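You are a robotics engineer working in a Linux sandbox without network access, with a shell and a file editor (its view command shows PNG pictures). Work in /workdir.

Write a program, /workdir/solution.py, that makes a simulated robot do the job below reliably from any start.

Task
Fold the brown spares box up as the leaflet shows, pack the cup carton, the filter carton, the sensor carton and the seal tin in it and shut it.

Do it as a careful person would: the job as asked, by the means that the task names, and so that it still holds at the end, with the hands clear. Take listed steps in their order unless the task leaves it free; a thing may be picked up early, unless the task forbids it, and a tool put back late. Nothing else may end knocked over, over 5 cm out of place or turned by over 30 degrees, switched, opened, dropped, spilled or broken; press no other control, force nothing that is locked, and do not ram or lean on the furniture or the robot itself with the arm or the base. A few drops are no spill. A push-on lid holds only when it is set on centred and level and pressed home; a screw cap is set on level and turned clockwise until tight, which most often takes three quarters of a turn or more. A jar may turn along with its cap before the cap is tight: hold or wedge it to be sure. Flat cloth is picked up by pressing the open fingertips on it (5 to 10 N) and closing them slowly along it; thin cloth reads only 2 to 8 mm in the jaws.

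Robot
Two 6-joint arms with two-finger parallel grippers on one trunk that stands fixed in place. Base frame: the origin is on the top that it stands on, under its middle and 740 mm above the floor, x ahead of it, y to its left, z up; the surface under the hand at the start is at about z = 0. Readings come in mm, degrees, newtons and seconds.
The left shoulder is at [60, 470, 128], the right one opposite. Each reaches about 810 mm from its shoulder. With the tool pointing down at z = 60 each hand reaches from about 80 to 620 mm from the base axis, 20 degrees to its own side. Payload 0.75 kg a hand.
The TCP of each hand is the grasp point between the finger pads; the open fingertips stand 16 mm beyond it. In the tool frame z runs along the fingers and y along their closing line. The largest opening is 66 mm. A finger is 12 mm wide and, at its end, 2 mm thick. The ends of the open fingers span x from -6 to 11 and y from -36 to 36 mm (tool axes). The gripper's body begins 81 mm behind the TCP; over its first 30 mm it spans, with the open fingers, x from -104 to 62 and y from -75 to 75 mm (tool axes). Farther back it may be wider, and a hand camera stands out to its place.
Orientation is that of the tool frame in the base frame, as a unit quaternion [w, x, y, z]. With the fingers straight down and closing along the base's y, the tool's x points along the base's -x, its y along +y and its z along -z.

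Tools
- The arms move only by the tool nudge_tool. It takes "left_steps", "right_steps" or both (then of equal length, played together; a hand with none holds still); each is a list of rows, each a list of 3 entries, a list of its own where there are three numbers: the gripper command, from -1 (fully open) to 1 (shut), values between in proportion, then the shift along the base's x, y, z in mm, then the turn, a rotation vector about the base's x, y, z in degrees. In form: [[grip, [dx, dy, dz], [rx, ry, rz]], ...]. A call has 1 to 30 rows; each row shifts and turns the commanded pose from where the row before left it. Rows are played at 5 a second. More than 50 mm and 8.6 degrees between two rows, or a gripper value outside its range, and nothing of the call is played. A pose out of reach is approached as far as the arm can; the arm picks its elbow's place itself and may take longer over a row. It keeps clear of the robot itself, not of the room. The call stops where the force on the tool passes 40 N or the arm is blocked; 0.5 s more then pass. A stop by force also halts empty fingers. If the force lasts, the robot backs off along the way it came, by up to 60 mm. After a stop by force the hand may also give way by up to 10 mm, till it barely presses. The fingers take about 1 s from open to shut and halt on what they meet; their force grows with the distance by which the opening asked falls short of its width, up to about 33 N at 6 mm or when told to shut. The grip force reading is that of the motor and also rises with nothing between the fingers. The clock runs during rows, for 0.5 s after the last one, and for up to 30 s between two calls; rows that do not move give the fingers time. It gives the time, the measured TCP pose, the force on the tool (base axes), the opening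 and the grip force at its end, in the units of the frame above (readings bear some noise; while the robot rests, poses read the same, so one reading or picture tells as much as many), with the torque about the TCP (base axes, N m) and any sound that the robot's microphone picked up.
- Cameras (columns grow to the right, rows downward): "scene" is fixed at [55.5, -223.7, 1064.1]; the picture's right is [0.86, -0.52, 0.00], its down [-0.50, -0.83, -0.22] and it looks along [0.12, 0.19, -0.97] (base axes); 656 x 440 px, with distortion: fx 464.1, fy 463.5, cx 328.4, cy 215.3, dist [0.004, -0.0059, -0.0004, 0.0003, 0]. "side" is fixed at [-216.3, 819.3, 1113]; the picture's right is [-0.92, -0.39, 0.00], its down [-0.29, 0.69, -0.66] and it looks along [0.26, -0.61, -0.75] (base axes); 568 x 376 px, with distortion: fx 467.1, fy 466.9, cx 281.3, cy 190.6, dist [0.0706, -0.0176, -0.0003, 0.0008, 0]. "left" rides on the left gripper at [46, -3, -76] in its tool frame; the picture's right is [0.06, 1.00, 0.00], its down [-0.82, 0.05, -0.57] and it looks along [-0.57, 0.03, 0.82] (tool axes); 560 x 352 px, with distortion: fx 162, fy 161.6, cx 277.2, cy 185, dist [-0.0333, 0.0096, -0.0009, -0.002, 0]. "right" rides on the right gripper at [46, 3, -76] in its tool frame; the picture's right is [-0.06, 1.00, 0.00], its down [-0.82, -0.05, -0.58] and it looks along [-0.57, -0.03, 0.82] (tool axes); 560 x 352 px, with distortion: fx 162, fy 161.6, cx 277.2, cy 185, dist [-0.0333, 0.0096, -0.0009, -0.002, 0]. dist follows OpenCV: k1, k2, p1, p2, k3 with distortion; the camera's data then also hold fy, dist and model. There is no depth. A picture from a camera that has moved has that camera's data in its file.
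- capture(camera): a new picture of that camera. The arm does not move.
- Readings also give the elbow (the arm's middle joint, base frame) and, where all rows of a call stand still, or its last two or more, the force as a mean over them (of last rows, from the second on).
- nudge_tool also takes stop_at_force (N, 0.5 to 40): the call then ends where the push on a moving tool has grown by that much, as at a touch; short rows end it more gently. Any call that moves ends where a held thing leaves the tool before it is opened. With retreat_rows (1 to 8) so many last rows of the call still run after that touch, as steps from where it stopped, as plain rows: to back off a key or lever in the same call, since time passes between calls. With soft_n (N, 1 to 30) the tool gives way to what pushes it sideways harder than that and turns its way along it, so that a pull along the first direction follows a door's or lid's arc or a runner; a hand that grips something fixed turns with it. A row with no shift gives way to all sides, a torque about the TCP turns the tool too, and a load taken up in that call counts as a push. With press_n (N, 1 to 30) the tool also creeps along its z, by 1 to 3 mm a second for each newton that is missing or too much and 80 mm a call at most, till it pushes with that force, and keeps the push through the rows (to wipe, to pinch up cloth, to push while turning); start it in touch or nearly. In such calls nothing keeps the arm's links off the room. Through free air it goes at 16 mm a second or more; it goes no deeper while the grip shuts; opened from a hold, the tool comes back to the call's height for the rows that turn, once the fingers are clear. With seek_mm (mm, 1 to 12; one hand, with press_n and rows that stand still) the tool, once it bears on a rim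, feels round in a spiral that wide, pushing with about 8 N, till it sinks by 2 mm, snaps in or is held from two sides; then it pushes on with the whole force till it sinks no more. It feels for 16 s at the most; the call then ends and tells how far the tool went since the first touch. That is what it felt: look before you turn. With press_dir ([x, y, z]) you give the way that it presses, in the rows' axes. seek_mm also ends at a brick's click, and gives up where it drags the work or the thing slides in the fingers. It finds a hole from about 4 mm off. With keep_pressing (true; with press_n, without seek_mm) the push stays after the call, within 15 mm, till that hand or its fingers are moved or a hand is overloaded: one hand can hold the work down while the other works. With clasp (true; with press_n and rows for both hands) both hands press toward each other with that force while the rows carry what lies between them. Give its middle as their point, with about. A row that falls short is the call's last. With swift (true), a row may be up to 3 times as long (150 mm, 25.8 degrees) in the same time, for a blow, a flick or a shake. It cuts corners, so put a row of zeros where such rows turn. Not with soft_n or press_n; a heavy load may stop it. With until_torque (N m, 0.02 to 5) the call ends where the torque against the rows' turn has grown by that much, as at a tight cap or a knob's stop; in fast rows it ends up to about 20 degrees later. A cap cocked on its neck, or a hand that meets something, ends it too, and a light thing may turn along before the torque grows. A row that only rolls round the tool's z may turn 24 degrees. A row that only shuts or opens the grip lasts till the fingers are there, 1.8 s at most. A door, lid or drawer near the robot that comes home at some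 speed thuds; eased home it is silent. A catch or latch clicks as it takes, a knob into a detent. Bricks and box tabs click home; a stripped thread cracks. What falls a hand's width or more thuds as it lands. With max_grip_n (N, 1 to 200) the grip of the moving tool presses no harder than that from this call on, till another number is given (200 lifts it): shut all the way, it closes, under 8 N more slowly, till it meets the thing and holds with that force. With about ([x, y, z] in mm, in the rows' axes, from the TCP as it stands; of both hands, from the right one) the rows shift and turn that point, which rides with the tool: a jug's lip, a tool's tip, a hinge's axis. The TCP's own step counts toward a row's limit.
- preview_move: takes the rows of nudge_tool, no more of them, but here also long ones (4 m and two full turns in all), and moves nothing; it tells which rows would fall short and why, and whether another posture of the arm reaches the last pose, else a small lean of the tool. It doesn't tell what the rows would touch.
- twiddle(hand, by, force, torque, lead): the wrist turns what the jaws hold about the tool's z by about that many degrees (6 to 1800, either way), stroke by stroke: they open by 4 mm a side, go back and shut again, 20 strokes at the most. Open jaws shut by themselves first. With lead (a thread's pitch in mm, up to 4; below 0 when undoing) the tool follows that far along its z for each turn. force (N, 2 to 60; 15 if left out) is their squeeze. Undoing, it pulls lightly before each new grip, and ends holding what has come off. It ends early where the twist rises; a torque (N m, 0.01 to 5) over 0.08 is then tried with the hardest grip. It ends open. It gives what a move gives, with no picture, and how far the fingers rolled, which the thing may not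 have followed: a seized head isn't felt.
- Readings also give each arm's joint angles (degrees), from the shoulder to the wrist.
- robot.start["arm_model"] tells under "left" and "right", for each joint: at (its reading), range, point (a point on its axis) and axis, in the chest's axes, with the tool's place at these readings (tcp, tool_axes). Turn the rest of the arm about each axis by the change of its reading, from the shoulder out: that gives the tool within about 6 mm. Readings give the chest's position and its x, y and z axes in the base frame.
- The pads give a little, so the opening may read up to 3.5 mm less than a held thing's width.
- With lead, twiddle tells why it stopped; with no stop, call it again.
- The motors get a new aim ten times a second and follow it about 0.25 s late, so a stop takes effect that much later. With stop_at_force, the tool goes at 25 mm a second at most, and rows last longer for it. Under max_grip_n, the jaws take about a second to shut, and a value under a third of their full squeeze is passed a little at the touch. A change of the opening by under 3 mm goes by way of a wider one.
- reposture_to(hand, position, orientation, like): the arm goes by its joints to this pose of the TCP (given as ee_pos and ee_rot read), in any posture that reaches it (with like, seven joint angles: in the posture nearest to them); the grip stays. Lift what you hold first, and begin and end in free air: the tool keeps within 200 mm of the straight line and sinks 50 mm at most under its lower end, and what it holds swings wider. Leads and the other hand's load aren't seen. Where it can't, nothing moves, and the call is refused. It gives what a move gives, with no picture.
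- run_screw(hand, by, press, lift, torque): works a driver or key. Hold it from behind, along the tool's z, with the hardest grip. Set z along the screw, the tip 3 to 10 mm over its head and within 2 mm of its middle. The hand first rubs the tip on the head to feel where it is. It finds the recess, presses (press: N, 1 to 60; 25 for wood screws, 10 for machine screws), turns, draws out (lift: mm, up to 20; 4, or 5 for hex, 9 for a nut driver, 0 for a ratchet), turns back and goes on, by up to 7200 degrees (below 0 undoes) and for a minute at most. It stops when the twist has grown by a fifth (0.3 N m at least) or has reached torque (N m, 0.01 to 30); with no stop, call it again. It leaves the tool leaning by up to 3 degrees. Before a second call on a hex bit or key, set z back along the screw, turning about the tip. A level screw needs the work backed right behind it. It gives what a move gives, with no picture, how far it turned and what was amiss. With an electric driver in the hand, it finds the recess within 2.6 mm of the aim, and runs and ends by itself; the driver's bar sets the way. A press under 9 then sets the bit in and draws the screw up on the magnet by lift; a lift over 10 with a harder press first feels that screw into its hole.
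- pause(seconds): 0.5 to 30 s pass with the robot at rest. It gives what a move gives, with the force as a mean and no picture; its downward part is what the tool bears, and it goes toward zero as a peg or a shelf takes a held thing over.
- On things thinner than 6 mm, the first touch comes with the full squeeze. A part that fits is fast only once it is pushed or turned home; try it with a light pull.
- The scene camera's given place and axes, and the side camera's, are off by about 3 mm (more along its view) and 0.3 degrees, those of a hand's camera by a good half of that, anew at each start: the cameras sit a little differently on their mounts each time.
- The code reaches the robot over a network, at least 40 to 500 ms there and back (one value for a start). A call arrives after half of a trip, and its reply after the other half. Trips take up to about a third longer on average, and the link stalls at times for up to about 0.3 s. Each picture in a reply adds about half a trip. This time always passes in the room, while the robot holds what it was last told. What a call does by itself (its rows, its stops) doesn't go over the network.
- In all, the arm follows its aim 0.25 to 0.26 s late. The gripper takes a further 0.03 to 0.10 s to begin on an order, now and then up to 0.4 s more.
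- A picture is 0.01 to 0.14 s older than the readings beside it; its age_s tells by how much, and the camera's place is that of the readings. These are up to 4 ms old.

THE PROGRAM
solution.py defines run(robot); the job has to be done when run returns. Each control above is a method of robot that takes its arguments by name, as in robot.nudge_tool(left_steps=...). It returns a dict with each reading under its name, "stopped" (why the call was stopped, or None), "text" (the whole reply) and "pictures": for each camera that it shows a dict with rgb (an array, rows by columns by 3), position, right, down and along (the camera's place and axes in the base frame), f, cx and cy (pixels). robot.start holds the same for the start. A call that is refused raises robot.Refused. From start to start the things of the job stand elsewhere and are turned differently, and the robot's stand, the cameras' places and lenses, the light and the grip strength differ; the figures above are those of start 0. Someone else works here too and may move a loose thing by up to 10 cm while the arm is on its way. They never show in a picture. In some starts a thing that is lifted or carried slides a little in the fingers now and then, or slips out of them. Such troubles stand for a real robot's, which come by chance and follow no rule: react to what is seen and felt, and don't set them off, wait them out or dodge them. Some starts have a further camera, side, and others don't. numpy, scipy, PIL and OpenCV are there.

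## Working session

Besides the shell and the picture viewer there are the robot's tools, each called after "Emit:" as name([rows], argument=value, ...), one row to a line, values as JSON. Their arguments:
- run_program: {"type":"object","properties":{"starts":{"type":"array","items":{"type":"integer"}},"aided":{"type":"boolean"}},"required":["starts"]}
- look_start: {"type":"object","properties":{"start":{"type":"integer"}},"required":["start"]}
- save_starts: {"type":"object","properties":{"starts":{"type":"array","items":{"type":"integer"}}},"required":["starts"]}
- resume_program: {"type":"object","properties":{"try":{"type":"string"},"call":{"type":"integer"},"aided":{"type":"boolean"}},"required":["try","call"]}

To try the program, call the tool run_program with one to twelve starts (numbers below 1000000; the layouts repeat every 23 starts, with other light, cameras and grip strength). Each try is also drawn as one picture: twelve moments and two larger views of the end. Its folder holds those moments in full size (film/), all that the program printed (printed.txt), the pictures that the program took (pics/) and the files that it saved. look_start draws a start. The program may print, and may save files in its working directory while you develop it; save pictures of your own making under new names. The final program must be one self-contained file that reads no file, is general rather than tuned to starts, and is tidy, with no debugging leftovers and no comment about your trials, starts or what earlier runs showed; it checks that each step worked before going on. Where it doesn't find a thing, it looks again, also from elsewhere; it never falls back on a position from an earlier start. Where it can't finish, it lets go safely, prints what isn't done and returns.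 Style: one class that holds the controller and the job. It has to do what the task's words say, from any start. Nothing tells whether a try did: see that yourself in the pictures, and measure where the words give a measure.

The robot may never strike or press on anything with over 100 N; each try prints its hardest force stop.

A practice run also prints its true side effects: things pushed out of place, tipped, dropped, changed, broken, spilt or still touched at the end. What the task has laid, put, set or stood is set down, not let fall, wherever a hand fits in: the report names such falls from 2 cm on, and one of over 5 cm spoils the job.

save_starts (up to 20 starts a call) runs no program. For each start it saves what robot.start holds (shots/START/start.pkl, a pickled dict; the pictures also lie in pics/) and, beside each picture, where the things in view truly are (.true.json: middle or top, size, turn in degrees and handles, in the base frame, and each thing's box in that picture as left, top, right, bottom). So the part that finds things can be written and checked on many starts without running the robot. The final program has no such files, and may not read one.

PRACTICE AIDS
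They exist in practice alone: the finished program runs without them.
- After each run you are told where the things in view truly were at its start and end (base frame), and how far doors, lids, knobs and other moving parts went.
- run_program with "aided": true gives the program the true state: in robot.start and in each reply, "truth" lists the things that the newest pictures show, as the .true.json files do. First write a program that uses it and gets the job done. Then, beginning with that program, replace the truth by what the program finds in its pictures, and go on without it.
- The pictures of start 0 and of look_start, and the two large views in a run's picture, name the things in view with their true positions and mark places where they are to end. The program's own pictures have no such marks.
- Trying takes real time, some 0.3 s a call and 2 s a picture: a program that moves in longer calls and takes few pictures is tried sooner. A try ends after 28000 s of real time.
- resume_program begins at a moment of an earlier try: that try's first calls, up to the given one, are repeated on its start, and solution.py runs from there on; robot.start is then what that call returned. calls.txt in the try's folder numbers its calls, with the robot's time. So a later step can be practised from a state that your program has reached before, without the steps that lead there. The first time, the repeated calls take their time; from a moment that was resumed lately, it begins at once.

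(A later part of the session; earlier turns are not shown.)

```bash
cd /workdir; cat src/f_lid.py src/g_job.py
```

```text
    # ------------------------------------------------------------------ the lid

    def raise_back(self):
        """Tips the box forward to get at the flap, then pulls the back wall up by it."""
        def plan(closing):
            def at(back, lid, flap, opening=0.0, away=0.0, pull=0.0):
                rotation = aim([0.0, -1.0, 0.0], np.array([0, 0, closing]))
                stop = Stop(np.array([50.0, 266.0 + away, 1.5]), rotation, 0, opening, (0.0, pull, 0.0))
                return self.carried("flap", stop, {"back": back, "lid": lid, "flap": flap})
            first = [self.tipped(at(self.angle("back") - 1.0, self.angle("lid") - 1.0, self.angle("flap") + 22.0, opening, away), -72.0, 15.0)
                     for opening, away in ((OPENING, 60.0), (OPENING, 0.0), (0.0, 0.0))]
            return (first + [at(12, 14, 12)] + [at(*angles, pull=5.0) for angles in ((19, 22, 6), (30, 28, 6), (45, 30, 6), (62, 30, 0), (78, 30, -8))]
                    + [at(60, 24, 4), at(44, 16, 0), at(44, 16, 0, 40.0), at(44, 16, 0, 40.0, 60.0)])

        if self.angle("back") > 24.0:
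            return
        for sign in "+-" if self.tries % 2 else "":
            self.fold_ear("back", sign)
        self.withdraw("right")
        stops = self.prepare("left", plan)
        self.tip_box("right", -72.0, 15.0)
        self.move("left", stops[1:2], 10.0, True)
        self.move("left", stops[2:3] * 4)
        self.check_grip("left", "flap")
        self.set_down("right")
        self.move("left", stops[3:9], 8.0)
        self.wait(6)
        self.check_grip("left", "flap")
        self.move("left", stops[9:], 12.0)
        self.assume({"back": 37.0, "lid": 14.0})
        self.release("right")
        self.look("left", doubtful=["back", "lid", "flap"])
        if self.angle("back") < 24.0:
            raise Trouble("the back wall does not stay up")

    def behind_lid(self, closing, across, back, lid, away=0.0):
        """The upper finger bears on the lid; as the lid comes down, the lower one comes to lie on the back wall."""
        lever = max(np.interp(lid, [30.0, 66.0], [38.0, 58.0]), (60.0 - 48.0 * np.sin(np.radians(back))) / np.sin(np.radians(np.clip(back + lid, 30.0, 90.0))))
        tip = self.carried("lid", Stop(np.array([0.0, 119.5 + lever, -1.0]), np.eye(3), 0, 0.0), {"back": back, "lid": lid}).point
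        rise, run = tip[2] - 40.0, 72.0 - tip[1]
        tilt = min(np.interp(back + lid, [60.0, 110.0], [54.0, 45.0]), np.degrees(np.arctan2(rise, run)))
        opening = np.clip(rise / np.sin(np.radians(tilt)), 56.0, 64.0)
        return Stop(tip + [0.0, away, 0.0], lean(across, tilt, [0, -closing, 0]), closing, opening)

    def back_plan(self, closing, across):
        """Pushes the back wall up against the ears."""
        back, lid = self.angle("back"), self.angle("lid")
        return ([self.behind_lid(closing, across, back, lid, away) for away in (50.0, 10.0)]
                + [self.behind_lid(closing, across, angle, lid) for angle in np.linspace(back, 92.0, 5)])

    def square_back(self):
        stops = self.prepare("left", self.back_plan, LEANS, list(product((-30.0, 0.0, 30.0), (-20.0, -42.0))),
                             [{"back": 90.0, "lid": self.angle("lid") + 8.0}])
        self.move("left", stops[1:], 8.0)
        self.wait(6)
        self.move("left", stops[-2::-1], 12.0)
        self.assume({"back": 44.0})
        self.look("left", doubtful=["back", "lid"])
        if self.angle("back") < 30.0:
            raise Trouble("the back wall does not stay up")

    def fold_wing(self, sign):
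        """Twists a wing past square by its top corner, then presses it nearly flat on the lid between the fingers."""
        name, s = "wing" + sign, float(sign + "1")
        spots = [(u, v) for u in (-30.0, 0.0, 30.0) for v in (0.0, 25.0)]

        def twisting(closing, tilt):
            rotation = aim([-s * np.sin(np.radians(tilt)), -np.cos(np.radians(tilt)), 0.0], np.array([0, 0, closing]))

            def at(angle, opening, back=0.0):
                return self.carried(name, Stop(np.array([116.0 * s, 213.0, 1.5]) - back * rotation[:, 2], rotation, 0, opening), {name: angle})
            now = self.angle(name)
            return ([at(now, 45.0, 55.0), at(now, 45.0), at(now, 0.0)] + [at(angle, 0.0) for angle in np.linspace(now, 143, 8)[1:]]
                    + [at(110, 0.0), at(82, 0.0), at(82, 22.0), at(82, 22.0, 50.0)])

        def pressing(closing, tilt):
            def at(angle, extra=0.0, back=0.0):
                half = np.radians(90.0 - angle / 2)
                inward, across = np.array([-s * np.cos(half), 0.0, np.sin(half)]), np.array([s * np.sin(half), 0.0, np.cos(half)])
                rotation = aim(np.sin(np.radians(tilt)) * inward - [0.0, np.cos(np.radians(tilt)), 0.0], closing * across)
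                reach = 30.0 - 6.0 * np.cos(np.radians(tilt)) * np.cos(half)
                point = np.array([92.0 * s, 208.0, 1.5]) + inward * (27.0 * np.cos(half) - 4.0) - back * rotation[:, 2]
                return self.carried("lid", Stop(point, rotation, 0, min(2 * reach * np.sin(half) + 3.0 + extra, OPENING)), {})
            now = self.angle(name)
            return ([at(now, 16.0, 48.0), at(now, 16.0)] + [at(angle) for angle in np.linspace(now, 168, 8)]
                    + [at(130, 4.0), at(100, 14.0), at(100, 14.0, 46.0)])

        if self.angle(name) < 74.0:
            self.twist("left", name, self.prepare("left", twisting, list(product((1, -1), (28, 36, 45))), spots), 83.0)
        stops = self.prepare("left", pressing, list(product((1, -1), (33, 42))), spots)
        self.move("left", stops[1:2], 15.0, True)
        self.move("left", stops[2:10], 7.0)
        self.wait(7)
        self.move("left", stops[10:], 12.0)
        self.assume({name: 95.0})
        self.look("left", doubtful=[name])
        if self.angle(name) < 89.0:
            raise Trouble("a wing does not stay square")

    def fold_flap(self):
        """Twists the flap a little past square. It keeps enough spring to hold the shut lid."""
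        def plan(closing, tilt):
            rotation = aim([np.sin(np.radians(tilt)), -np.cos(np.radians(tilt)), 0.0], np.array([0, 0, closing]))

            def at(angle, opening, away=0.0):
                give = np.interp(angle, [60.0, 105.0], [0.0, 5.0])
                stop = Stop(np.array([40.0, 268.0, 1.5]) - away * rotation[:, 2], rotation, 0, opening)
                return self.carried("flap", stop, {"flap": angle, "back": self.angle("back") - give, "lid": self.angle("lid") - give})
            now = self.angle("flap")
            return ([at(now, 50.0, 48.0), at(now, 50.0), at(now, 0.0)] + [at(angle, 0.0) for angle in np.linspace(now, 110, 8)[1:]]
                    + [at(85, 0.0), at(62, 0.0), at(62, 24.0), at(62, 24.0, 42.0)])

        spots = list(product((0.0,) if self.packed else (-30.0, 0.0, 30.0), (-20.0, 10.0)))
        self.twist("left", "flap", self.prepare("left", plan, list(product((1, -1), (40, 25, -25, -40))), spots), 61.0)
        self.look("left", doubtful=["flap"])
        if self.angle("flap") < 48.0:
            raise Trouble("the flap does not stay bent")

    def on_flap(self, closing, across, lid, flap, away=0.0):
        """The shut fingers on the outer face of the flap."""
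        tip = self.carried("flap", Stop(np.array([0.0, 280.0, -1.0]), np.eye(3), 0, 0.0), {"back": 89.0, "lid": lid, "flap": flap}).point
        rotation = lean(across, -45, [0, closing, 0])
        return Stop(tip - away * rotation[:, 2], rotation, 0, 0.0)

    def lid_felt(self, closing):
        """The lid's angle on the upright back wall, from where the left hand's upper finger bears on it."""
        _, y, z = self.fingertip("left", closing) - [0.0, 71.0, 49.5]
        return np.degrees(np.arctan2(z, y)) - 88.0

    def shut(self):
        """Pushes the lid most of the way down against a backstop, tucks the flap in and presses the lid home."""
        def backstop(closing, across):
            stop = Stop(np.array([0.0, -75.5, 28.0]), lean(across, -42, [closing, 0, 0]), 0, 50.0)
            return [stop._replace(point=stop.point + shift) for shift in ([0.0, -45.0, 38.0], [0.0, -10.0, 0.0], 0.0)]

        def lowering(*option):
            return self.back_plan(*option) + [self.behind_lid(*option, 91.0, lid) for lid in (25, 40, 50, 70, 89)
                                              if lid > min(self.angle("lid"), 49.0)]

        def tucking(*option):
            lid, flap = self.angle("back") + self.angle("lid") - 90.0, self.angle("flap")
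            return ([self.on_flap(*option, lid, flap, away) for away in (45.0, 5.0)]
                    + [self.on_flap(*option, lid, angle) for angle in np.linspace(flap + 5.0, 123.0, 6)]
                    + [self.on_flap(*option, angle, 123.0) for angle in np.linspace(lid, 79.0, 6)[1:]]
                    + [self.on_flap(*option, 79.0, 123.0, away) for away in (14.0, 45.0)])

        if self.angle("flap") < 48.0:
            self.fold_flap()
        self.withdraw("left")
        brace = self.prepare("right", backstop, LEANS)
        self.move("right", brace[1:], 8.0, True)
        self.look()
        option = self.approach("left", lowering, LEANS)
        self.move("left", lowering(*option)[1:-2], 7.0)
        asked = 50.0 + np.clip(61.0 - 2.0 * self.tries - self.lid_felt(option[0]), 0.0, 16.0)
        self.move("left", [self.behind_lid(*option, 91.0, asked)], 4.0)
        self.move("right", brace[1::-1], 12.0, True)
        self.assume({"back": 90.5, "lid": self.lid_felt(option[0]), "back ear+": 90.0, "back ear-": 90.0})
        self.loosen(lid=[3.0])
        tuck = self.prepare("right", tucking, LEANS)
        lid = self.angle("back") + self.angle("lid") - 90.5
        if lid > 71.0:
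            raise Trouble("the lid came down too far for the flap")
        self.move("right", tuck[1:2], 8.0, True)
        self.move("right", tuck[2:8], 3.0)
        for angle, stop in zip(np.linspace(asked, 81.0 - np.clip(lid - asked, 0.0, 8.0), 6)[1:], tuck[8:13]):
            self.move_both(self.behind_lid(*option, 91.0, angle), stop, 3.0)
        self.move("left", [self.behind_lid(*option, 91.0, 85.0 - np.clip(lid - asked, 0.0, 4.0))], 3.0)
        self.move("right", tuck[13:], 4.0)
        self.press_home(self.behind_lid(*option, 91.0, 89.0), tuck[-1])

    def press_home(self, left, right):
        """Pushes the tucked lid down with the left hand, looks at it, and presses its front edge home with the right hand."""
        self.move("left", [left], 3.0)
        self.wait(4)
        self.move("left", [left._replace(point=left.point + shift, opening=OPENING) for shift in ([0.0, 3.0, 10.0], [0.0, 25.0, 70.0])], 6.0)
        self.assume({"back": 88.5, "lid": 92.0, "flap": 88.0})
        self.look("left", "right", doubtful=["lid", "flap"])
        if self.angle("back") + self.angle("lid") < 168.0 or self.angle("flap") < 65.0:
            raise Trouble("the lid is not shut")
        above, home = (right._replace(point=np.array([0.0, -42.0, height])) for height in (80.0, 50.0))
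        self.move("right", [above], 12.0, True)
        self.move("right", [home, home._replace(push=(0.0, 0.0, -8.0))], 4.0)
        self.wait(4)
        height = self.fingertip("right")[2]
        self.move("right", [above], 6.0)
        if height > 62.0:
            raise Trouble("the lid does not go home")

    # ------------------------------------------------------------------ packing

    def spot_spare(self, name):
        """Finds a spare afresh. Gives whether the right hand's camera saw it where it was expected, so that no search was needed."""
        expected = self.spares.pop(name, None)
        if expected and self.find_spare(name, self.capture("right"), expected.middle, 45.0, 0.4):
            return True
        self.park()
        views = [self.capture(camera) for camera in self.fixed]
        self.survey(views)
        for spot, roll in product([(0.0, -230.0), (0.0, -40.0)], (0, 90, -90)):
            stop = Stop(np.array([*spot, 170.0]), self.homeward("right", spot, 10, 0, roll), 0, OPENING)
            if name not in self.spares and self.swept("right", [stop])[1] > 15.0:
                self.travel("right", self.posture("right", stop), OPENING)
                views.append(self.capture("right"))
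                self.survey(views[-1:], [name])
        for least in (0.55, 0.42):
            self.survey(views, {name} - set(self.spares), least)
        if name not in self.spares:
            raise Trouble(f"the {name} is not to be seen")
        return False

    def packing_plan(self, name, side, start, end, tilt, roll):
        """Picks a spare up across its length or width (side 0, 1) with the jaws at one yaw and sets it in its berth at another.
        One that stands on edge is rolled over on the way. A second try grips high, above the rim of the tray."""
        size, source, inside = self.spares[name].size, self.lies(name).mean(0), self.in_box(name)
        deep = size[2] / 2 if roll else 10.5 if self.tries in (1, 2) and not inside else 6.0 + 0.04 * abs(tilt)
        ahead = np.sign(tilt) * np.interp(abs(tilt), [0.0, 38.0, 42.0], [0.0, 3.0, -7.0]) * (not roll)
        hang = deep * np.cos(np.radians(roll)) + size[1] / 2 * abs(np.sin(np.radians(roll)))

        def at(share, height, play=-24.0, back=0.0):
            yaw, leaning = turn([0, 0, start + share * (end - start)]), tilt + share * roll
            rotation = yaw @ turn([0, leaning, 0]) @ turn([180, 0, 0])
            point = np.array([*(source + share * (BERTHS[name] - source)), height])
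            point -= (ahead + 0.27 * share * roll) * yaw[:, 0] + back * rotation[:, 2]
            if share == 0.5:
                point[0] = max(point[0], -10.0)
            return Stop(point, rotation, 0, min(size[side] + play, OPENING))

        low, high, play = TRAY + deep, 70.0 + deep, 14.0 if inside else 20.0
        return [at(0, low, OPENING, 66.0), at(0, low, play, 24.0), at(0, low, play), at(0, low),
                at(0, np.interp(source[1], [-220.0, -150.0], [high - 32.0, high])), at(0.5, high), at(1, high),
                at(1, CARD + hang - 1.0), at(1, CARD + hang - 0.5, 6.0), at(1, high, 6.0)]

    def grips(self, name):
        """The ways, as packing_plan takes them, in which a spare can be taken and set down clear of the walls and the other spares."""
        size, yaw = self.spares[name].size, (self.spares[name].yaw - self.state[SLOT["box"]][2] + 90.0) % 180.0 - 90.0
        flat = size == SPARES[name]
        if size[0] == size[1]:
            yaws = [(1, start, end) for end in (-90, 90, -270, 270, 0, -180, 180) for start in range(-180, 180, 45)]
        else:
            yaws = [(side, yaw + start + 90 - 90 * side, end + 90 * (size[side] == SPARES[name][0]))
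                    for side in ((0,) if not flat else (0, 1) if self.tries == 2 else (1, 0))
                    for start in (0, -180) for end in (0, -180, 180, -360)]
        grips = [(side, start, end + skew, tilt, roll) for skew, tilt in [(0, 0), *product((0, -12, 12), (15, -15, 28, -28, 38, -38, 42, -42))]
                 for side, start, end in yaws for roll in ((0,) if flat else (48, -48)) if abs(end - start) <= 250 and abs(tilt + roll) < 50]

        def room(grip):
            stops = self.packing_plan(name, *grip)
            swept = self.swept("right", stops[2:3])[0] + self.swept("right", stops[8:9])[0]
            tips = [stops[2].point + stops[2].rotation @ [0.0, finger * stops[2].opening / 2, 0.0] for finger in (-1, 1)]
            gaps = [-cv2.pointPolygonTest(np.float32(self.lies(other)), tuple(tip[:2]), True) - 8.0
                    for other in self.spares if other != name for tip in tips]
            return min(gaps + [self.off_shapes(balls, [{}]) + slack for balls, slack in zip(swept, (1.0, 7.0))]) if len(swept) == 2 else -np.inf

        rooms = list(map(room, grips))
        return [grip for grip, room in zip(grips, rooms) if room > min(max(rooms) - 4.0, 0.0)]

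    def in_box(self, name):
        return bool((np.abs(self.lies(name).mean(0)) < [96.0, 71.0]).all())

    def stowed(self, name):
        """Whether a spare lies in the box clear of the lid, the wings, the flap and the berths of those that are still to come."""
        low, high = self.lies(name).min(0), self.lies(name).max(0)
        gaps = [(np.maximum(low - BERTHS[other], BERTHS[other] - high) - np.array(SPARES[other][:2]) / 2).max() - 4.0
                for other in SPARES if other != name and other not in self.packed]
        lying = self.spares[name].size[2] < (45.0 if self.tries > 2 else 25.0)
        return lying and min(*gaps, *(low + [79.0, 54.0]), *([79.0, 61.0] - high)) > -1.5 * self.tries

    def pack(self, name):
        """Takes a spare from where it lies and sets it down in its berth in the box."""
        self.withdraw("left", 20.0)
        if name not in self.spares:
            self.spot_spare(name)
        for _ in range(5):
            if self.tries > 1 and self.stowed(name):
                self.packed.add(name)
                return
            grip = self.choose("right", {grip: self.packing_plan(name, *grip) for grip in self.grips(name)}, (), ())[0]
            self.let_go("right")
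            self.travel("right", self.posture("right", self.packing_plan(name, *grip)[0], True), OPENING)
            before, expected = self.spares[name], self.spot_spare(name)
            now = self.spares[name]
            if expected and now.size == before.size and np.linalg.norm(now.middle - before.middle) < 15.0:
                break
        else:
            raise Trouble(f"the {name} is not where it was seen")
        self.carry(name, (grip[0], grip[1] + (now.yaw - before.yaw + 90.0) % 180.0 - 90.0, *grip[2:]))
        self.spot_spare(name)
        if not self.stowed(name):
            raise Trouble(f"the {name} does not lie in its place")
        self.packed.add(name)

    def carry(self, name, grip):
        """Takes a spare with a grip, from above it, and sets it down in its berth."""
        stops = self.packing_plan(name, *grip)
        self.move("right", stops[1:2], 12.0, True)
        self.move("right", stops[2:3], 6.0, True)
        self.move("right", stops[3:4] * 5, max_grip_n=22)
        width = self.spares.pop(name).size[grip[0]]
        self.check_grip("right", name, width)
        self.way_down["right"] = stops[5:2:-1]
        self.move("right", stops[4:7], 14.0, again=0)
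        self.check_grip("right", name, width)
        self.way_down["right"] = stops[6:8]
        if self.look("right") > 20.0:
            self.move("right", stops[6:7], 14.0, again=0)
        self.move("right", [stops[7]._replace(point=stops[7].point + [0.0, 0.0, 26.0])], 10.0, again=0)
        self.move("right", stops[7:8], 4.0, again=0)
        self.way_down.clear()
        self.move("right", stops[8:9] * 3, max_grip_n=200)
        self.move("right", stops[9:], 12.0, True)
        self.move("right", [stops[9]._replace(opening=OPENING)])
        origin, yaw = self.box_pose()
        self.spares[name] = Spare((origin + yaw @ [*BERTHS[name], 0.0])[:2], self.state[SLOT["box"]][2], SPARES[name])

    # ------------------------------------------------------------------ the job

    def back_off(self):
        """Sets down what is lifted, opens both hands and takes them clear of the box."""
        for hand in HANDS:
            with suppress(Trouble, self.robot.Refused):
                self.set_down(hand)
        for hand in HANDS:
            with suppress(Trouble, self.robot.Refused):
                self.let_go(hand)
                balls = self.balls(hand, self.joints[hand], self.width[hand])
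                if self.gripping(hand) or min(self.off_card(balls, self.frames()), balls[0][:, 2].min()) < 25.0:
                    self.release(hand, min(self.width[hand] + 16.0, OPENING) if self.clicks else OPENING)
                self.reposture(hand, self.at_ease(hand))
        self.park()

    def attempt(self, stage, step, arguments, creases):
        """Carries out a step. Where it goes wrong, backs off, looks at everything afresh and tries again."""
        for self.tries in range(TRIES):
            try:
                if self.tries:
                    self.back_off()
                    self.loosen(box=[10.0, 10.0, 4.0])
                    self.look(doubtful=creases)
                    self.survey([self.capture(name) for name in self.fixed])
                if stage:
                    self.bring_box(self.seat(stage), 10.0 if self.tries else 17.0)
                return step(*arguments)
            except (Trouble, self.robot.Refused) as trouble:
                self.log("TROUBLE", trouble)
                if self.tries == TRIES - 1:
                    raise Trouble(str(trouble)) from trouble

    def steps(self):
        """The job in its order: what is to be done, where the box has to be, the method, and the creases that it bends."""
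        for hand in HANDS:
            yield "calibrate a hand", None, self.calibrate, (hand,), []
        for sign in "+-":
            yield "fold a side up", "flat", self.fold_side, (sign,), ["side" + sign]
        for end, sign in product(("back", "front"), "+-"):
            yield f"fold a {end} ear in", "flat", self.fold_ear, (end, sign), [f"{end} ear{sign}"]
        yield "fold and lock the front wall", "flat", self.fold_front, (), ["front", "rim", "inner"]
        yield "raise the back wall", "lid", self.raise_back, (), ["back", "lid", "flap"]
        yield "square the back wall", "lid", self.square_back, (), ["back", "lid"]
        for sign in "-+":
            yield "fold a wing in", None, self.fold_wing, (sign,), ["back", "lid", "wing" + sign]
        yield "fold the flap", "lid", self.fold_flap, (), ["back", "lid", "flap"]
        for name in SPARES:
            yield f"pack the {name}", "lid", self.pack, (name,), []
        yield "shut the lid", "lid", self.shut, (), ["back", "lid", "flap"]

    def run(self):
        undone = list(self.steps())
        try:
            self.begin()
            while undone:
                self.attempt(*undone[0][1:])
                undone.pop(0)
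        except (Trouble, self.robot.Refused) as trouble:
            print(f"Stopped, because {trouble}. Not done: {'; '.join(step[0] for step in undone)}.")
        try:
            self.back_off()
        except (Trouble, self.robot.Refused) as trouble:
            print(f"The hands could not be taken clear: {trouble}.")


def run(robot):
    BoxJob(robot).run()
```

```bash
cd /workdir; cat src/d_room.py; cat src/d_zseat.py
```

```text
    # ------------------------------------------------------------------ room to move

    def balls(self, hand, q, opening):
        """Middles and radii of balls that enclose a hand and its arm, the fingers' first."""
        position, rotation = self.tool(hand, q)
        shoulder, elbow, wrist = self.chain(hand, q)[2][1:4]
        own = self.hand_balls(opening)
        crank = shoulder + about(2, SIGN[hand] * q[0]) @ about(1, q[1]) @ [0.0, 0.0, 300.0]
        links = np.vstack([np.linspace(wrist, elbow, 7)[1:], np.linspace(crank, shoulder, 5)[:-1]])
        return np.vstack([position + own[:, :3] @ rotation.T, links]), np.concatenate([own[:, 3], np.full(len(links), 36.0)])

    @staticmethod
    def apart(one, other):
        """Least distance between the balls of the two arms, less what the robot itself keeps between them."""
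        return (cdist(one[0], other[0]) - one[1][:, None] - other[1]).min() - 8.0

    def off_card(self, balls, frames):
        """Least distance of balls from these panels of the box."""
        least = np.inf
        for name, (shift, rotation) in frames.items():
            local, corners = (balls[0] - shift) @ rotation, self.outline(name)
            sides = np.roll(corners, -1, 0) - corners
            beside = ((local[:, None, :2] - corners) * unit(sides[:, ::-1] * [1, -1])).sum(2).max(1)
            above = np.abs(local[:, 2] - CARD / 2) - CARD / 2
            least = min(least, (np.hypot(np.maximum(beside, 0.0), np.maximum(above, 0.0)) - balls[1]).min())
        return least

    def off_leaflet(self, points):
        """How far each of these points is from the leaflet."""
        if self.leaflet is None:
            return np.full(len(points), np.inf)
        local = (points - self.leaflet[0]) @ self.leaflet[1]
        return np.linalg.norm(local - np.clip(local, [-210.0, 0.0, -200.0], [210.0, 305.0, 0.0]), axis=1)

    def off_room(self, balls):
        """Least distance of an arm's balls from the wall, the camera's pole, the leaflet and, but for the fingers, the table and the spares."""
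        middles, radii = balls
        pole = np.hypot(middles[:, 0], middles[:, 1])
        gaps = [590.0 + middles[:, 1], pole - 22.0, self.off_leaflet(middles),
                np.hypot(np.maximum(pole - 48.0, 0.0), np.maximum(middles[:, 2] - 35.0, 0.0))]
        below = [middles[:, 2]] + [np.hypot(np.maximum(np.linalg.norm(middles[:, :2] - middle, axis=1) - 32.0, 0.0),
                                            np.maximum(middles[:, 2] - 26.0, 0.0)) for middle, *_ in self.spares.values()]
        return min((np.min(gaps, 0) - radii).min(), (np.min(below, 0) - radii)[2 * len(FINGER):].min())

    def posture(self, hand, stop, anyway=False, near=UPRIGHT):
        """Joint readings for a stop; where it is out of reach None, unless they are wanted anyway."""
        position, rotation = self.place(*stop[:4])
        q = self.solve(hand, position, rotation, near)
        return q if anyway or self.within_reach(q) and np.linalg.norm(self.tool(hand, q)[0] - position) < 0.5 else None

    def swept(self, hand, stops):
        """The arm's balls at each of these stops and the room that it keeps; none where they cannot be reached one from the other."""
        swept, room, q = [], np.inf, None
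        for stop in stops:
            before, q = q, self.posture(hand, stop, near=UPRIGHT if q is None else q)
            if q is None or before is not None and np.abs(q - before).max() > 2.5:
                return [], -np.inf
            swept.append(self.balls(hand, q, stop.opening))
            room = min(room, self.off_room(swept[-1]), 2.0 * np.degrees(ENDS[5, 1] - np.abs(q[[3, 5]]).max()))
        return swept, room

    def travel(self, hand, q, opening=None):
        """Takes an arm to these joint readings by the shortest of a few ways that is clear of everything."""
        if hand in self.adrift:
            with suppress(self.robot.Refused):
                self.reposture(hand, self.at_ease(hand))
        opening = self.grip[hand] if opening is None else opening
        other, frames = self.balls(OTHER[hand], self.joints[OTHER[hand]], self.width[OTHER[hand]]), self.frames()

        def room(posture):
            balls = self.balls(hand, posture, opening)
            return min(self.apart(balls, other), self.off_room(balls), self.off_card(balls, frames), balls[0][:, 2].min())

        def moved(posture, back, shift):
            position, rotation = self.chain(hand, posture)[:2]
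            return self.inverse(hand, position - back * rotation[:, 2] + shift, rotation, posture)

        start, chance = self.goal[hand], np.random.default_rng(0)
        ways = [[]] + [[moved(start, a, [0, 0, b]), moved(q, c, [0, 0, d])] for a, b, c, d in (
            (0, 40, 0, 40), (0, 0, 80, 0), (80, 0, 0, 0), (0, 90, 0, 0), (0, 0, 0, 90), (60, 0, 80, 0), (0, 90, 0, 90), (0, 150, 0, 150))]
        for count in range(150):
            ends = [moved(end, chance.uniform(0, 120), chance.uniform([-70, -70, 0], [70, 70, 120])) for end in (start, q)]
            middle = np.append(REST[:3], ends[count % 2][3:]) + chance.normal(0.0, 0.15, 6)
            ways.append([ends[0], middle, ends[1]] if count % 3 == 2 else ends)
        wanted, best = min(18.0, room(start) - 1.0, room(q) - 1.0), (-np.inf, None)
        ends_clear = self.within_reach(start) and self.within_reach(q)
        for way in filter(lambda way: all(map(self.within_reach, way)), ways):
            legs, least = list(zip([start] + way, way + [q])), np.inf
            for posture in chance.permutation([a + (b - a) * share for a, b in legs for share in
                                               np.linspace(0.0, 1.0, int(np.abs(b - a) @ [22, 22, 22, 8, 8, 5]) + 2)]):
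                least = min(least, room(posture) if posture[2] < 2.2 or self.within_reach(posture) or not ends_clear else -20.0)
                if least <= best[0]:
                    break
            best = max(best, (least, legs), key=lambda entry: entry[0])
            if least >= wanted:
                break
        if best[0] < min(room(start) - 1.0, -3.0):
            raise Trouble(f"no clear way for the {self.real(hand)} arm")
        self.pushing[hand] = np.zeros(3)
        self.play({hand: [(posture, opening, np.zeros(3)) for a, b in best[1] for posture in self.swing(hand, a, b)]}, True)

    # ------------------------------------------------------------------ holding the box down

    def let_go(self, hand):
        """Takes a hand off the card that it holds down."""
        if hand in self.holding:
            stop = self.holding.pop(hand)
            stop = stop._replace(point=self.fingertip(hand))
            self.move(hand, [stop, stop._replace(point=stop.point + [0.0, 0.0, 8.0])], 4.0)
            self.move(hand, [stop._replace(point=stop.point + [0.0, 0.0, 8.0] - 55.0 * stop.rotation[:, 2])], 25.0, True)

    def set_down(self, hand):
        """Puts back on the table what a hand has lifted, if it still has hold of it."""
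        stops = self.way_down.pop(hand, None)
        if stops and self.gripping(hand):
            self.move(hand, stops, 6.0)

    def gripping(self, hand):
        return self.width[hand] > self.grip[hand] + 0.6

    def release(self, hand, opening=30.0):
        """Opens the fingers where they are and draws them back."""
        self.relax(hand)
        stop = self.here(hand, opening)
        self.move(hand, [stop, stop], max_grip_n=200)
        self.move(hand, [stop._replace(point=stop.point - 55.0 * stop.rotation[:, 2])], 20.0, True)

    def withdraw(self, hand, waist=52.0):
        self.let_go(hand)
        self.travel(hand, np.array([np.radians(waist), *REST[1:5], np.clip(self.goal[hand][5], -1.6, 1.6)]))

    def off_shapes(self, balls, shapes):
        """Least distance of an arm, but for its fingertips, from the walls of the box in each of these shapes."""
        keep = np.arange(len(balls[1])) % len(FINGER) + np.arange(len(balls[1])) // (2 * len(FINGER)) * 9 > 0
        walls = [{name: frame for name, frame in self.frames(self.shaped(shape)).items() if frame[1][2, 2] < 0.99} for shape in shapes]
        return min(self.off_card((balls[0][keep], balls[1][keep]), frames) for frames in walls)

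    def homeward(self, hand, spot, tilt, swing, roll):
        """Orientation of a tool over a spot whose body leans toward the arm's foot, or by the swing to one side of it."""
        origin, yaw = self.box_pose()
        home = yaw.T @ ([60.0, -470.0 * SIGN[hand], 0.0] - origin)
        bearing = np.degrees(np.arctan2(home[1] - spot[1], home[0] - spot[0]))
        return turn([0, 0, bearing + swing]) @ turn([0, tilt, 0]) @ turn([0, 0, roll - swing]) @ turn([180, 0, 0])

    def holds(self, hand, spots, shapes):
        """Ways in which a hand can press on one of these spots with its shut fingers: (stop, balls, room)."""
        found, flat = [], {name: frame for name, frame in self.frames(local=True).items() if frame[1][2, 2] > 0.99}
        spots = [spot for spot in spots if self.off_card((np.array([[*spot, CARD]]), np.zeros(1)), flat) < 3.0]
        for spot, tilt, swing, roll in product(spots, (15, 25, 35), (0, -40, 40), (0, -45, 45, -90, 90, -135, 135)):
            stop = Stop(np.array([*spot, CARD + 0.1 * tilt]), self.homeward(hand, spot, tilt, swing, roll), 0, 0.0)
            swept, room = self.swept(hand, [stop._replace(point=stop.point - 60.0 * stop.rotation[:, 2]), stop])
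            if swept:
                found.append((stop, swept[1], min(room, self.off_shapes(swept[0], [{}]), self.off_shapes(swept[1], shapes))))
        return found

    def choose(self, hand, plans, spots, shapes):
        """The key of the first plan with ample room, else of that with the most, and the other hand's hold for it if it needs a new one."""
        helper, options = OTHER[hand], []
        for key, plan in plans.items():
            swept, room = self.swept(hand, plan)
            if swept:
                room = min(room, 3.0 * self.off_card(swept[0], self.frames()))
                options.append((key, tuple(map(np.concatenate, zip(*swept))), room))

        def best(holds):
            return max(((min(room, hold_room, self.apart(balls, hold_balls), 20.0) - 2.0 * np.log1p(rank), key, stop)
                        for rank, (key, balls, room) in enumerate(options) for stop, hold_balls, hold_room in holds),
                       key=lambda entry: entry[0], default=(-np.inf, None, None))

        room, key, stop = best([(None, self.balls(helper, self.joints[helper], self.width[helper]), np.inf)])
        if spots and not (helper in self.holding and room > 8.0 and cdist([self.fingertip(helper)[:2]], spots).min() < 12.0):
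            room, key, stop = best(self.holds(helper, spots, shapes))
        self.log("choose", hand, np.round(room), key, stop and stop.point[:2])
        if room < -5.0:
            raise Trouble(f"the {self.real(hand)} hand has no room for its work")
        return key, stop

    def hold(self, hand, stop, force=22.0):
        """Presses the card down with the shut fingers and stays there."""
        self.let_go(hand)
        self.travel(hand, self.posture(hand, stop._replace(point=stop.point - 60.0 * stop.rotation[:, 2]), True), 0.0)
        self.move(hand, [stop._replace(point=stop.point + [0.0, 0.0, 8.0])], 20.0)
        self.move(hand, [stop, stop._replace(push=(0.0, 0.0, -force))], 4.0)
        self.holding[hand] = stop

    def approach(self, hand, plan, options=((1,), (-1,)), spots=(), shapes=({},)):
        """Picks among a plan's options, has the other hand hold the card down at one of the spots, goes to
        the plan's start and looks from there. Gives the option."""
        if spots:
            self.make_room(hand, [plan(*option) for option in options])
        option, hold = self.choose(hand, {option: plan(*option) for option in options}, spots, shapes)
        if hold:
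            self.withdraw(hand)
            self.hold(OTHER[hand], hold)
        self.let_go(hand)
        first = plan(*option)[0]
        self.travel(hand, self.posture(hand, first, True), first.opening)
        if self.look(hand) > 25.0:
            raise Trouble("the box has moved")
        return option

    def prepare(self, hand, plan, *choices):
        """Approaches a plan and gives its stops for what was seen from there."""
        return plan(*self.approach(hand, plan, *choices))

    def check_grip(self, hand, what, width=CARD):
        """Makes sure that the jaws hold something of this width."""
        if not max(width - 4.5, 0.6) < self.width[hand] < width + 4.0:
            raise Trouble(f"the {self.real(hand)} hand does not hold the {what}")

    # ------------------------------------------------------------------ getting ready

    def begin(self):
        """Finds out which way the blank lies, and takes over the arms where they stand."""
        pictures = self.robot.start["pictures"]
        share, pose = self.find_box([self.view_of(name, pictures[name]) for name in self.fixed])
        self.mirrored = bool(np.cos(np.radians(pose[2])) < 0.0)
        self.read(self.robot.start)
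        views = [self.view_of(name, pictures[name]) for name in self.fixed]
        self.assume({"box": self.find_box(views)[1]})
        self.find_leaflet(views[0])
        for hand in HANDS:
            self.reposture(hand, self.joints[hand] - np.radians([0.0, 2.0, 0.0, 0.0, 0.0, 0.0]))
        self.park()
        views = [self.capture(name) for name in self.fixed]
        share, pose = self.find_box(views)
        if share < 0.4 or abs(pose[2]) > 90.0:
            raise Trouble("the flat blank is not to be seen")
        self.assume({"box": pose})
        self.fit(views)
        self.find_leaflet(views[0])
        self.survey(views)

    def park(self):
        """Swings both arms aside, the one that is farther in first."""
        for hand in sorted(HANDS, key=lambda hand: -self.goal[hand][0]):
            self.withdraw(hand, 20.0)

    def survey(self, views, names=SPARES, least=0.66):
        """Looks for spares all over the table, in one picture after the other."""
        for name in names:
            any(self.find_spare(name, view, np.array([170.0, -170.0]), 320.0, least) for view in views)

    def calibrate(self, hand):
        """Looks at the blank from a few postures, to learn where the hand truly is for its readings."""
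        views = []
        for u, tilt, roll in ((0.0, 25, 75), (50.0, 8, 0), (20.0, 20, -75), (20.0, 30, 20)):
            spot = (u, 20.0 - 80.0 * SIGN[hand])
            stop = Stop(np.array([*spot, 125.0]), self.homeward(hand, spot, tilt, 0, roll), 0, OPENING)
            if len(views) < 3 and self.swept(hand, [stop])[1] > 25.0:
                self.travel(hand, self.posture(hand, stop), OPENING)
                views.append(self.capture(hand))
                self.see_fingers(views[-1])
        self.withdraw(hand, 20.0)
        if not views or self.look() > 10.0:
            raise Trouble("the blank could not be looked at from near by")
        kept = (self.state, self.cover)
        self.fit(views, (30, 22, 15, 10, 6, 4, 3, 2))
        if self.mismatch(views) > 0.04 * (1 + self.tries):
            self.state, self.cover = kept
            raise Trouble(f"the {self.real(hand)} hand's pictures do not suit the blank")

    def gaps(self, corners, pose):
        """How far these corners of the box would stay, at a pose, from the pole, the tray and the leaflet."""
        points = corners @ about(2, np.radians(pose[2])).T + [*pose[:2], 0.0]
        gaps = [np.hypot(points[:, 0], points[:, 1]).min() - 50.0]
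        gaps += [np.linalg.norm(points[:, :2] - middle, axis=1).min() - 55.0
                 for name, (middle, *_) in self.spares.items() if name not in self.packed and not self.in_box(name)]
        return np.array(gaps + [self.off_leaflet(points).min()])

    def seat(self, stage):
        """The pose near the best one for a stage of the work that leaves room to the things around."""
        best, yaws = SEATS[stage]
        corners = np.array([[*corner, 0.0] for name in PANELS for corner in self.outline(name)])
        if self.clicks:
            corners = corners[(corners[:, 1] > 69.0) | (np.abs(corners[:, :2]) < [97.0, 72.0]).all(1)]

        def cost(pose):
            return 6.0 * np.square(np.maximum(18.0 - self.gaps(corners, pose), 0.0)).sum() + self.offset(pose, np.array(best)) ** 2

        return min(map(np.array, product(np.arange(175.0, 221.0, 5.0), best[1] + np.arange(-15.0, 21.0, 5.0), yaws)), key=cost)

    def make_room(self, hand, plans):
        """Where all of these plans are cramped, brings the box to the nearest pose that gives one of them room."""
        start, best = self.state[SLOT["box"]].copy(), (0.0, None)
        corners = self.placed(self.frames(local=True))[0]

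        def room(pose):
            self.assume({"box": pose})
            return max(self.swept(hand, plan)[1] for plan in plans)

        if room(start) > 4.0:
            return
        shifts = product(range(-24, 25, 12), range(-30, 31, 15), range(-15, 26, 5))
        for pose in sorted((start + shift for shift in shifts), key=lambda pose: self.offset(pose, start)):
            if best[0] < 16.0 and pose[0] < 222.0 and self.gaps(corners, pose).min() > 6.0 and room(pose - [0, 0, 2.5]) > best[0]:
                best = max(best, (min(room(pose - [0, 0, 2.5]), room(pose + [0, 0, 2.5])), pose), key=lambda entry: entry[0])
        self.assume({"box": start})
        self.log("make_room", start, best)
        if best[1] is not None:
            self.bring_box(best[1], 6.0)

    def slide_blank(self, target):
        """Presses on the blank with both hands and slides it to a pose."""
        start, ways = self.state[SLOT["box"]].copy(), []
        for hand, spots in (("left", product((60.0, 0.0), (220.0, 160.0, 100.0, 50.0))), ("right", product((40.0,), (-150.0, -95.0, -45.0, 0.0)))):
            holds = self.holds(hand, spots, [{}])
            self.assume({"box": target})
            ends = [self.swept(hand, [stop, stop._replace(point=stop.point - 60.0 * stop.rotation[:, 2])])[1] for stop, _, _ in holds]
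            self.assume({"box": start})
            ways.append([(stop, balls, min(room, end)) for (stop, balls, room), end in zip(holds, ends) if min(room, end) > 0.0])
        room, *stops = max(((min(left[2], right[2], self.apart(left[1], right[1]), 15.0) + 0.01 * (left[0].point[1] - right[0].point[1]),
                             left[0], right[0]) for left, right in product(*ways)), key=lambda entry: entry[0], default=(-np.inf,))
        self.log("slide", np.round(room), [stop.point for stop in stops])
        if room < 0.0:
            return
        for hand, stop in zip(HANDS, stops):
            self.hold(hand, stop, 17.0)
        for pose in np.linspace(start, target, int(self.offset(start, target) / 25.0) + 2)[1:]:
            before = [self.place(*stop[:4])[0] for stop in stops]
            self.assume({"box": pose})
            ways = [self.box_pose()[1].T @ unit(self.place(*stop[:4])[0] - old) for stop, old in zip(stops, before)]
            self.move_both(*[stop._replace(push=5.0 * way - [0.0, 0.0, 17.0]) for stop, way in zip(stops, ways)], 6.0)
        for hand in HANDS:
            self.let_go(hand)

    def draw_box(self, target):
        """Pinches the front wall and draws the box to a pose."""
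        def plan(closing):
            pinch = Stop(np.array([0.0, -68.2, 28.0]), lean(0, 0, [0, closing, 0]), 0, 0.0)
            return [pinch._replace(point=pinch.point + [0.0, 0.0, 50.0], opening=34.0), pinch._replace(opening=34.0), pinch]

        self.withdraw("left")
        stops = self.prepare("right", plan)
        self.move("right", stops[1:2], 15.0, True)
        self.move("right", stops[2:] * 4)
        self.check_grip("right", "front wall", 10.0)
        self.assume({"box": target})
        self.move("right", stops[2:], 9.0)
        self.release("right", 34.0)

    def bring_box(self, target, tolerance):
        """Brings the box to a pose, unless it is as near to it as the tolerance."""
        for limit in (tolerance, min(tolerance + 4.0, 11.0), 14.0):
            if self.offset(self.state[SLOT["box"]], target) < limit:
                return
            (self.draw_box if self.clicks else self.slide_blank)(target)
            self.loosen(box=[8.0, 8.0, 4.0])
            self.look("right")
        if self.offset(self.state[SLOT["box"]], target) > 25.0:
            raise Trouble("the box does not slide into place")
```

```bash
cd /workdir; grep -h "left the tool" runs/059_*/out.txt | cut -c1-220 | sed 's/^\[[0-9]*\] *//' | sort | uniq -c | sort -rn | head -12; grep -n "STEP\|TROUBLE" runs/059_start180/out.txt | tail -16 | cut -c1-160; cat dev.py | sed -n 1,200p | grep -n "def " 
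```

```text
     16 STOP stopped in row 16 (left hand): the held thing left the tool; the commanded pose is now the measured one [('fold_wing', 30), ('move', 4)]
      5 STOP stopped in row 1 (left hand): the held thing left the tool; the commanded pose is now the measured one [('fold_wing', 30), ('move', 4)]
      3 STOP stopped in row 4 (right hand): the held thing left the tool; the commanded pose is now the measured one [('fold_front', 18), ('move', 4)]
      3 STOP stopped in row 16 (right hand): the held thing left the tool; the commanded pose is now the measured one [('fold_wing', 30), ('move', 4)]
      3 STOP stopped in row 1 (right hand): the held thing left the tool; the commanded pose is now the measured one [('fold_wing', 30), ('move', 4)]
      2 STOP stopped in row 1 (right hand): the held thing left the tool; the commanded pose is now the measured one [('fold_front', 22), ('lock_front', 7), ('move', 4)]
      1 STOP stopped in row 9 (left hand): the held thing left the tool; the commanded pose is now the measured one [('fold_side', 17), ('start_side', 19), ('move', 4)]
      1 STOP stopped in row 5 (right hand): the held thing left the tool; the commanded pose is now the measured one [('fold_front', 18), ('move', 4)]
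      1 STOP stopped in row 23 (left hand): the held thing left the tool; the commanded pose is now the measured one [('fold_side', 17), ('start_side', 19), ('move', 4)]
      1 STOP stopped in row 2 (right hand): the held thing left the tool; the commanded pose is now the measured one [('fold_front', 22), ('lock_front', 7), ('move', 4)]
53:[183] STEP 8 fold_front t 410 box [205.1  89.    0.4]
61:[231] STEP 9 raise_back t 496 box [209.5  89.7   1.7]
71:[271] STEP 10 square_back t 571 box [189.9  -8.6   2.6]
76:[286] STEP 11 fold_wing - t 607 box [185.  -14.3   2.1]
89:[330] STEP 12 fold_wing + t 721 box [193.2  11.5  -8.4]
96:[354] STEP 13 fold_flap t 792 box [179.7  16.1  -2.7]
104:[388] STEP 14 pack cup carton t 859 box [191.6  -1.4   3.9]
109:[408] STEP 15 pack filter carton t 902 box [191.   -1.9   4. ]
114:[426] STEP 16 pack sensor carton t 936 box [191.1  -1.8   4. ]
119:[445] STEP 17 pack seal tin t 977 box [192.7  -1.1   4.3]
124:[463] STEP 18 shut t 1017 box [192.8  -3.3   3.8]
131:[478] TROUBLE stopped in row 3 (right hand): the force on the tool passed its limit at 40 N (the readings are from after the stop); the commanded pose is no
151:[506] TROUBLE stopped in row 4 (right hand): the force on the tool passed its limit at 40 N (the readings are from after the stop); the commanded pose is no
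174:[548] TROUBLE stopped in row 3 (right hand): the force on the tool passed its limit at 40 N (the readings are from after the stop); the commanded pose is no
197:[590] TROUBLE stopped in row 3 (right hand): the force on the tool passed its limit at 40 N (the readings are from after the stop); the commanded pose is no
220:[632] TROUBLE stopped in row 2 (right hand): the force on the tool passed its limit at 40 N (the readings are from after the stop); the commanded pose is no
4:def source(parts=None):
12:def where():
18:def packed(r):
20:def unpacked(r):
23:    def __init__(s,robot):
27:    def __getattr__(s,n):
28:        def f(**k):
35:def readlog(d):
41:def truth_of(r,mirrored=False):
50:def short(k): return k.replace('front ear','fe').replace('back ear','be').replace('side','s').replace('wing','w')
52:    def __init__(s,robot,record=True):
57:    def log(s,*a): print(f'[{getattr(s.robot,"n",0)}]',*a,file=s.out,flush=True)
58:    def snap(s): return {k:v for k,v in s.__dict__.items() if k not in ('robot','out','edges','first','last_step') and not callable(v)}
59:    def truth(s): return truth_of(s.robot.last,s.mirrored)
60:    def errors(s):
63:    def steps(s): return list(super().steps())[s.first:s.last_step]
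64:    def attempt(s,stage,step,arguments,creases):
71:    def look(s,*hands,doubtful=()):
75:    def resume(s,run,step,last=99):
78:    def load(s,run,call):
82:    def run(s):
86:    def st(s,h,f=0,tag=''):
90:    def draw(s,view,state=None):
96:def grid(ims,cols,path,scale=1):
103:    def __init__(s,start): s.start=start; s.last=start; s.n=0
104:def shot(n): return pickle.load(open(f'/workdir/shots/{n}/start.pkl','rb'))
105:def lastrun(k=1): return sorted(glob.glob('/workdir/runs/*'))[-k]
106:def rundir(run): return sorted(glob.glob(f'/workdir/runs/{run}*'))[0]
108:def hull_points(opening):
119:def panel_gaps(j,pts,state=None):
125:def first_of(d): return int(open(d+'/first.txt').read()) if os.path.exists(d+'/first.txt') else 0
126:def entry(run,call):
128:def job_at(e,start=None):
133:def view_at(run,i,L=None):
```

```bash
cd /workdir; cat src/a_head.py | sed -n 1,154p
```

```text
"""Folds the brown spares box as its leaflet shows, packs the four spares in it and shuts it.

Everything is worked out in a frame in which the lid of the flat blank points to the left arm;
where it points to the right arm, readings, pictures and commands are mirrored.
Box frame: origin under the middle of the floor, x across the box, y toward the lid, z up.
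"""
import re
from collections import namedtuple
from contextlib import suppress
from itertools import product

import cv2
import numpy as np
from scipy.ndimage import map_coordinates
from scipy.spatial.distance import cdist
from scipy.spatial.transform import Rotation

HANDS = ("left", "right")
OTHER = {"left": "right", "right": "left"}
SIGN = {"left": -1, "right": 1}
MIRROR = np.diag([1.0, -1.0, 1.0])
FLANGE = np.array([[0.0, 0.0, 1.0], [0.0, 1.0, 0.0], [-1.0, 0.0, 0.0]])
LIMITS = np.radians([[-170, 170], [-50, 66], [24, 174], [-170, 170], [14, 122], [-170, 170]])
ENDS = np.radians([[-173, 173], [-100, 68.5], [5, 176.5], [-173, 173], [-100, 124.5], [-173, 173]])
UPRIGHT = np.radians([0.0, 0.0, 90.0, 0.0, 80.0, 0.0])
REST = np.radians([52.0, -6.0, 84.0, 0.0, 95.0, 0.0])
OPENING = 66.0
TIP = np.array([3.4, 0.0, 16.0])
STIFFNESS = np.array([115.0, 360.0, 290.0, 60.0, 140.0, 30.0])
LAG = np.array([[0.2, -0.05, 0.2, 0.2, 0.2, 0.25], [-0.2, -0.75, -0.95, -0.2, -0.4, -0.1]])

# Balls (x, y, z, radius) in the tool frame that enclose a finger, from its inner face, and the rest of the hand.
FINGER = np.array([[3, 2, 11, 5], [2, 4, 0, 9], [0, 9, -20, 14], [0, 15, -42, 21], [0, 16, -64, 23]], float)
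PALM = np.array([[x, y, -92, 22] for x in (-22, 17) for y in (-57, -20, 20, 57)]
                + [[50, 0, -84, 16], [-60, 0, -118, 30], [-95, 0, -124, 32]]
                + [[0, 0, z, 40] for z in (-130, -165, -200)], float)
CARD = 3.0
TABLE = np.array([175.0, 184.0, 168.0])
SPARES = {"cup carton": (56.0, 38.0, 22.0), "filter carton": (54.0, 34.0, 20.0),
          "sensor carton": (52.0, 32.0, 20.0), "seal tin": (42.0, 42.0, 19.0)}
BERTHS = {"cup carton": (38.0, 29.0), "filter carton": (-37.0, 30.0), "sensor carton": (38.0, -21.0), "seal tin": (-39.0, -21.0)}
TRAY = 4.0
TRIES = 5
LEANS = [(closing, across) for across in (0, 8, 16) for closing in (-1, 1)]

# stage of the work: (best pose of the box, the yaws that it may have)
SEATS = {"flat": ((205.0, 95.0, 0.0), range(-4, 11, 2)), "lid": ((195.0, 0.0, 3.0), range(1, 6))}

# name: (parent, first end of the crease, second end, the rest of the outline), all on the flat blank.
# Going from the first end to the second, the panel lies to the left, so a positive turn lifts it.
PANELS = {
    "floor": (None, (-96.5, -71.5), (96.5, -71.5), [(96.5, 71.5), (-96.5, 71.5)]),
    "front": ("floor", (97.0, -71.5), (-97.0, -71.5), [(-97.0, -120.0), (97.0, -120.0)]),
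    "rim": ("front", (93.5, -120.0), (-93.5, -120.0), [(-93.2, -126.7), (93.2, -126.7)]),
    "inner": ("rim", (93.2, -126.7), (-93.2, -126.7), [(-90.5, -172.0), (90.5, -172.0)]),
    "back": ("floor", (-96.0, 71.5), (96.0, 71.5), [(96.0, 119.5), (-96.0, 119.5)]),
    "lid": ("back", (-92.0, 119.5), (92.0, 119.5), [(92.0, 252.8), (-92.0, 252.8)]),
    "flap": ("lid", (-87.0, 252.8), (87.0, 252.8), [(75.0, 292.5), (-75.0, 292.5)]),
    "side+": ("floor", (96.5, 68.5), (96.5, -68.5), [(144.7, -68.5), (144.7, 68.5)]),
    "front ear+": ("side+", (142.3, -68.5), (100.0, -68.5), [(100.0, -128.3), (132.5, -128.3), (142.3, -107.0)]),
    "back ear+": ("side+", (100.0, 68.5), (142.3, 68.5), [(142.3, 103.0), (133.5, 123.5), (100.0, 123.5)]),
    "wing+": ("lid", (92.0, 244.5), (92.0, 125.5),
              [(101.0, 128.5), (112.0, 139.0), (123.0, 153.0), (132.5, 168.0), (132.5, 229.5)]),
}
PANELS.update({
    name[:-1] + "-": (parent.replace("+", "-"), (-b[0], b[1]), (-a[0], a[1]), [(-x, y) for x, y in rest[::-1]])
    for name, (parent, a, b, rest) in PANELS.items() if name.endswith("+")})
CREASES = [name for name in PANELS if name != "floor"]

# Layout of the estimated state. An arm: joint offsets, shift and turn of its foot, sag of three
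# joints, shift and turn of its camera. A fixed camera: shift and turn. The box: x, y, yaw. (mm, degrees)
SPREAD = {
    "left": [1.0, 1.0, 1.0, 3.0, 2.0, 2.0, 3.0, 3.0, 1.5, 0.4, 0.4, 0.2, 0.3, 0.4, 0.2, 2.0, 1.6, 2.2, 0.2, 0.2, 0.2],
    "scene": [3.0, 3.0, 5.0, 0.35, 0.35, 0.35],
    "box": [100.0, 100.0, 30.0],
}
SPREAD.update(right=SPREAD["left"], side=SPREAD["scene"], **{name: [0.3] for name in CREASES})
WANDER = [0.3] * 6 + [1.0] * 3 + [0.0] * 12
SLOT = {}
for _name, _spread in SPREAD.items():
    _first = sum(len(v) for v in SLOT.values())
    SLOT[_name] = np.arange(_first, _first + len(_spread))


def turn(vector):
    """Rotation matrix of a rotation vector in degrees."""
    return cv2.Rodrigues(np.radians(np.asarray(vector, float)))[0]


def turn_of(matrix):
    """Rotation vector in degrees of a rotation matrix."""
    return Rotation.from_matrix(matrix).as_rotvec(degrees=True)


def about(axis, angle):
    """Rotation matrix about the x, y or z axis (0, 1, 2) by an angle in radians."""
    c, s = np.cos(angle), np.sin(angle)
    if axis == 0:
        return np.array([[1, 0, 0], [0, c, -s], [0, s, c]])
    if axis == 1:
        return np.array([[c, 0, s], [0, 1, 0], [-s, 0, c]])
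    return np.array([[c, -s, 0], [s, c, 0], [0, 0, 1]])


def unit(vector):
    vector = np.asarray(vector, float)
    return vector / (np.linalg.norm(vector, axis=-1, keepdims=True) + 1e-12)


def aim(along, closing):
    """Tool orientation with the fingers along one direction and their closing line nearest another."""
    z = unit(along)
    y = unit(closing - np.dot(closing, z) * z)
    return np.array([np.cross(y, z), y, z]).T


def lean(across, along, closing):
    """Orientation of a tool that points down, its body leaning toward +x and +y by these angles."""
    return aim([-np.tan(np.radians(across)), -np.tan(np.radians(along)), -1.0], np.asarray(closing, float))


Stop = namedtuple("Stop", "point rotation finger opening push", defaults=[(0.0, 0.0, 0.0)])
Spare = namedtuple("Spare", "middle yaw size")


class Trouble(Exception):
    """A step that cannot be carried out."""


class BoxJob:
    """The controller of both arms, the estimate of where everything is, and the job itself."""

    def __init__(self, robot):
        self.robot = robot
        self.mirrored = False
        spread = np.concatenate([SPREAD[name] for name in SLOT])
        self.state = np.zeros(len(spread))
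        self.cover = np.diag(spread ** 2)
        self.joints, self.width, self.force = {}, {}, {}
        self.order, self.goal, self.adrift = {}, {}, set()
        self.grip = {hand: OPENING for hand in HANDS}
        self.way = {hand: np.zeros(6) for hand in HANDS}
        self.lead = {hand: np.zeros(6) for hand in HANDS}
        self.lag = {hand: LAG.copy() for hand in HANDS}
        self.pushing = {hand: np.zeros(3) for hand in HANDS}
        self.clicks = 0
        self.holding, self.way_down = {}, {}
        self.tries = 0
        self.colours = {}
        self.leaflet = None
        self.spares, self.packed = {}, set()
        self.fixed = [name for name in ("scene", "side") if name in robot.start["pictures"]]
        self.edges = self.edge_points()
        self.read(robot.start)
```

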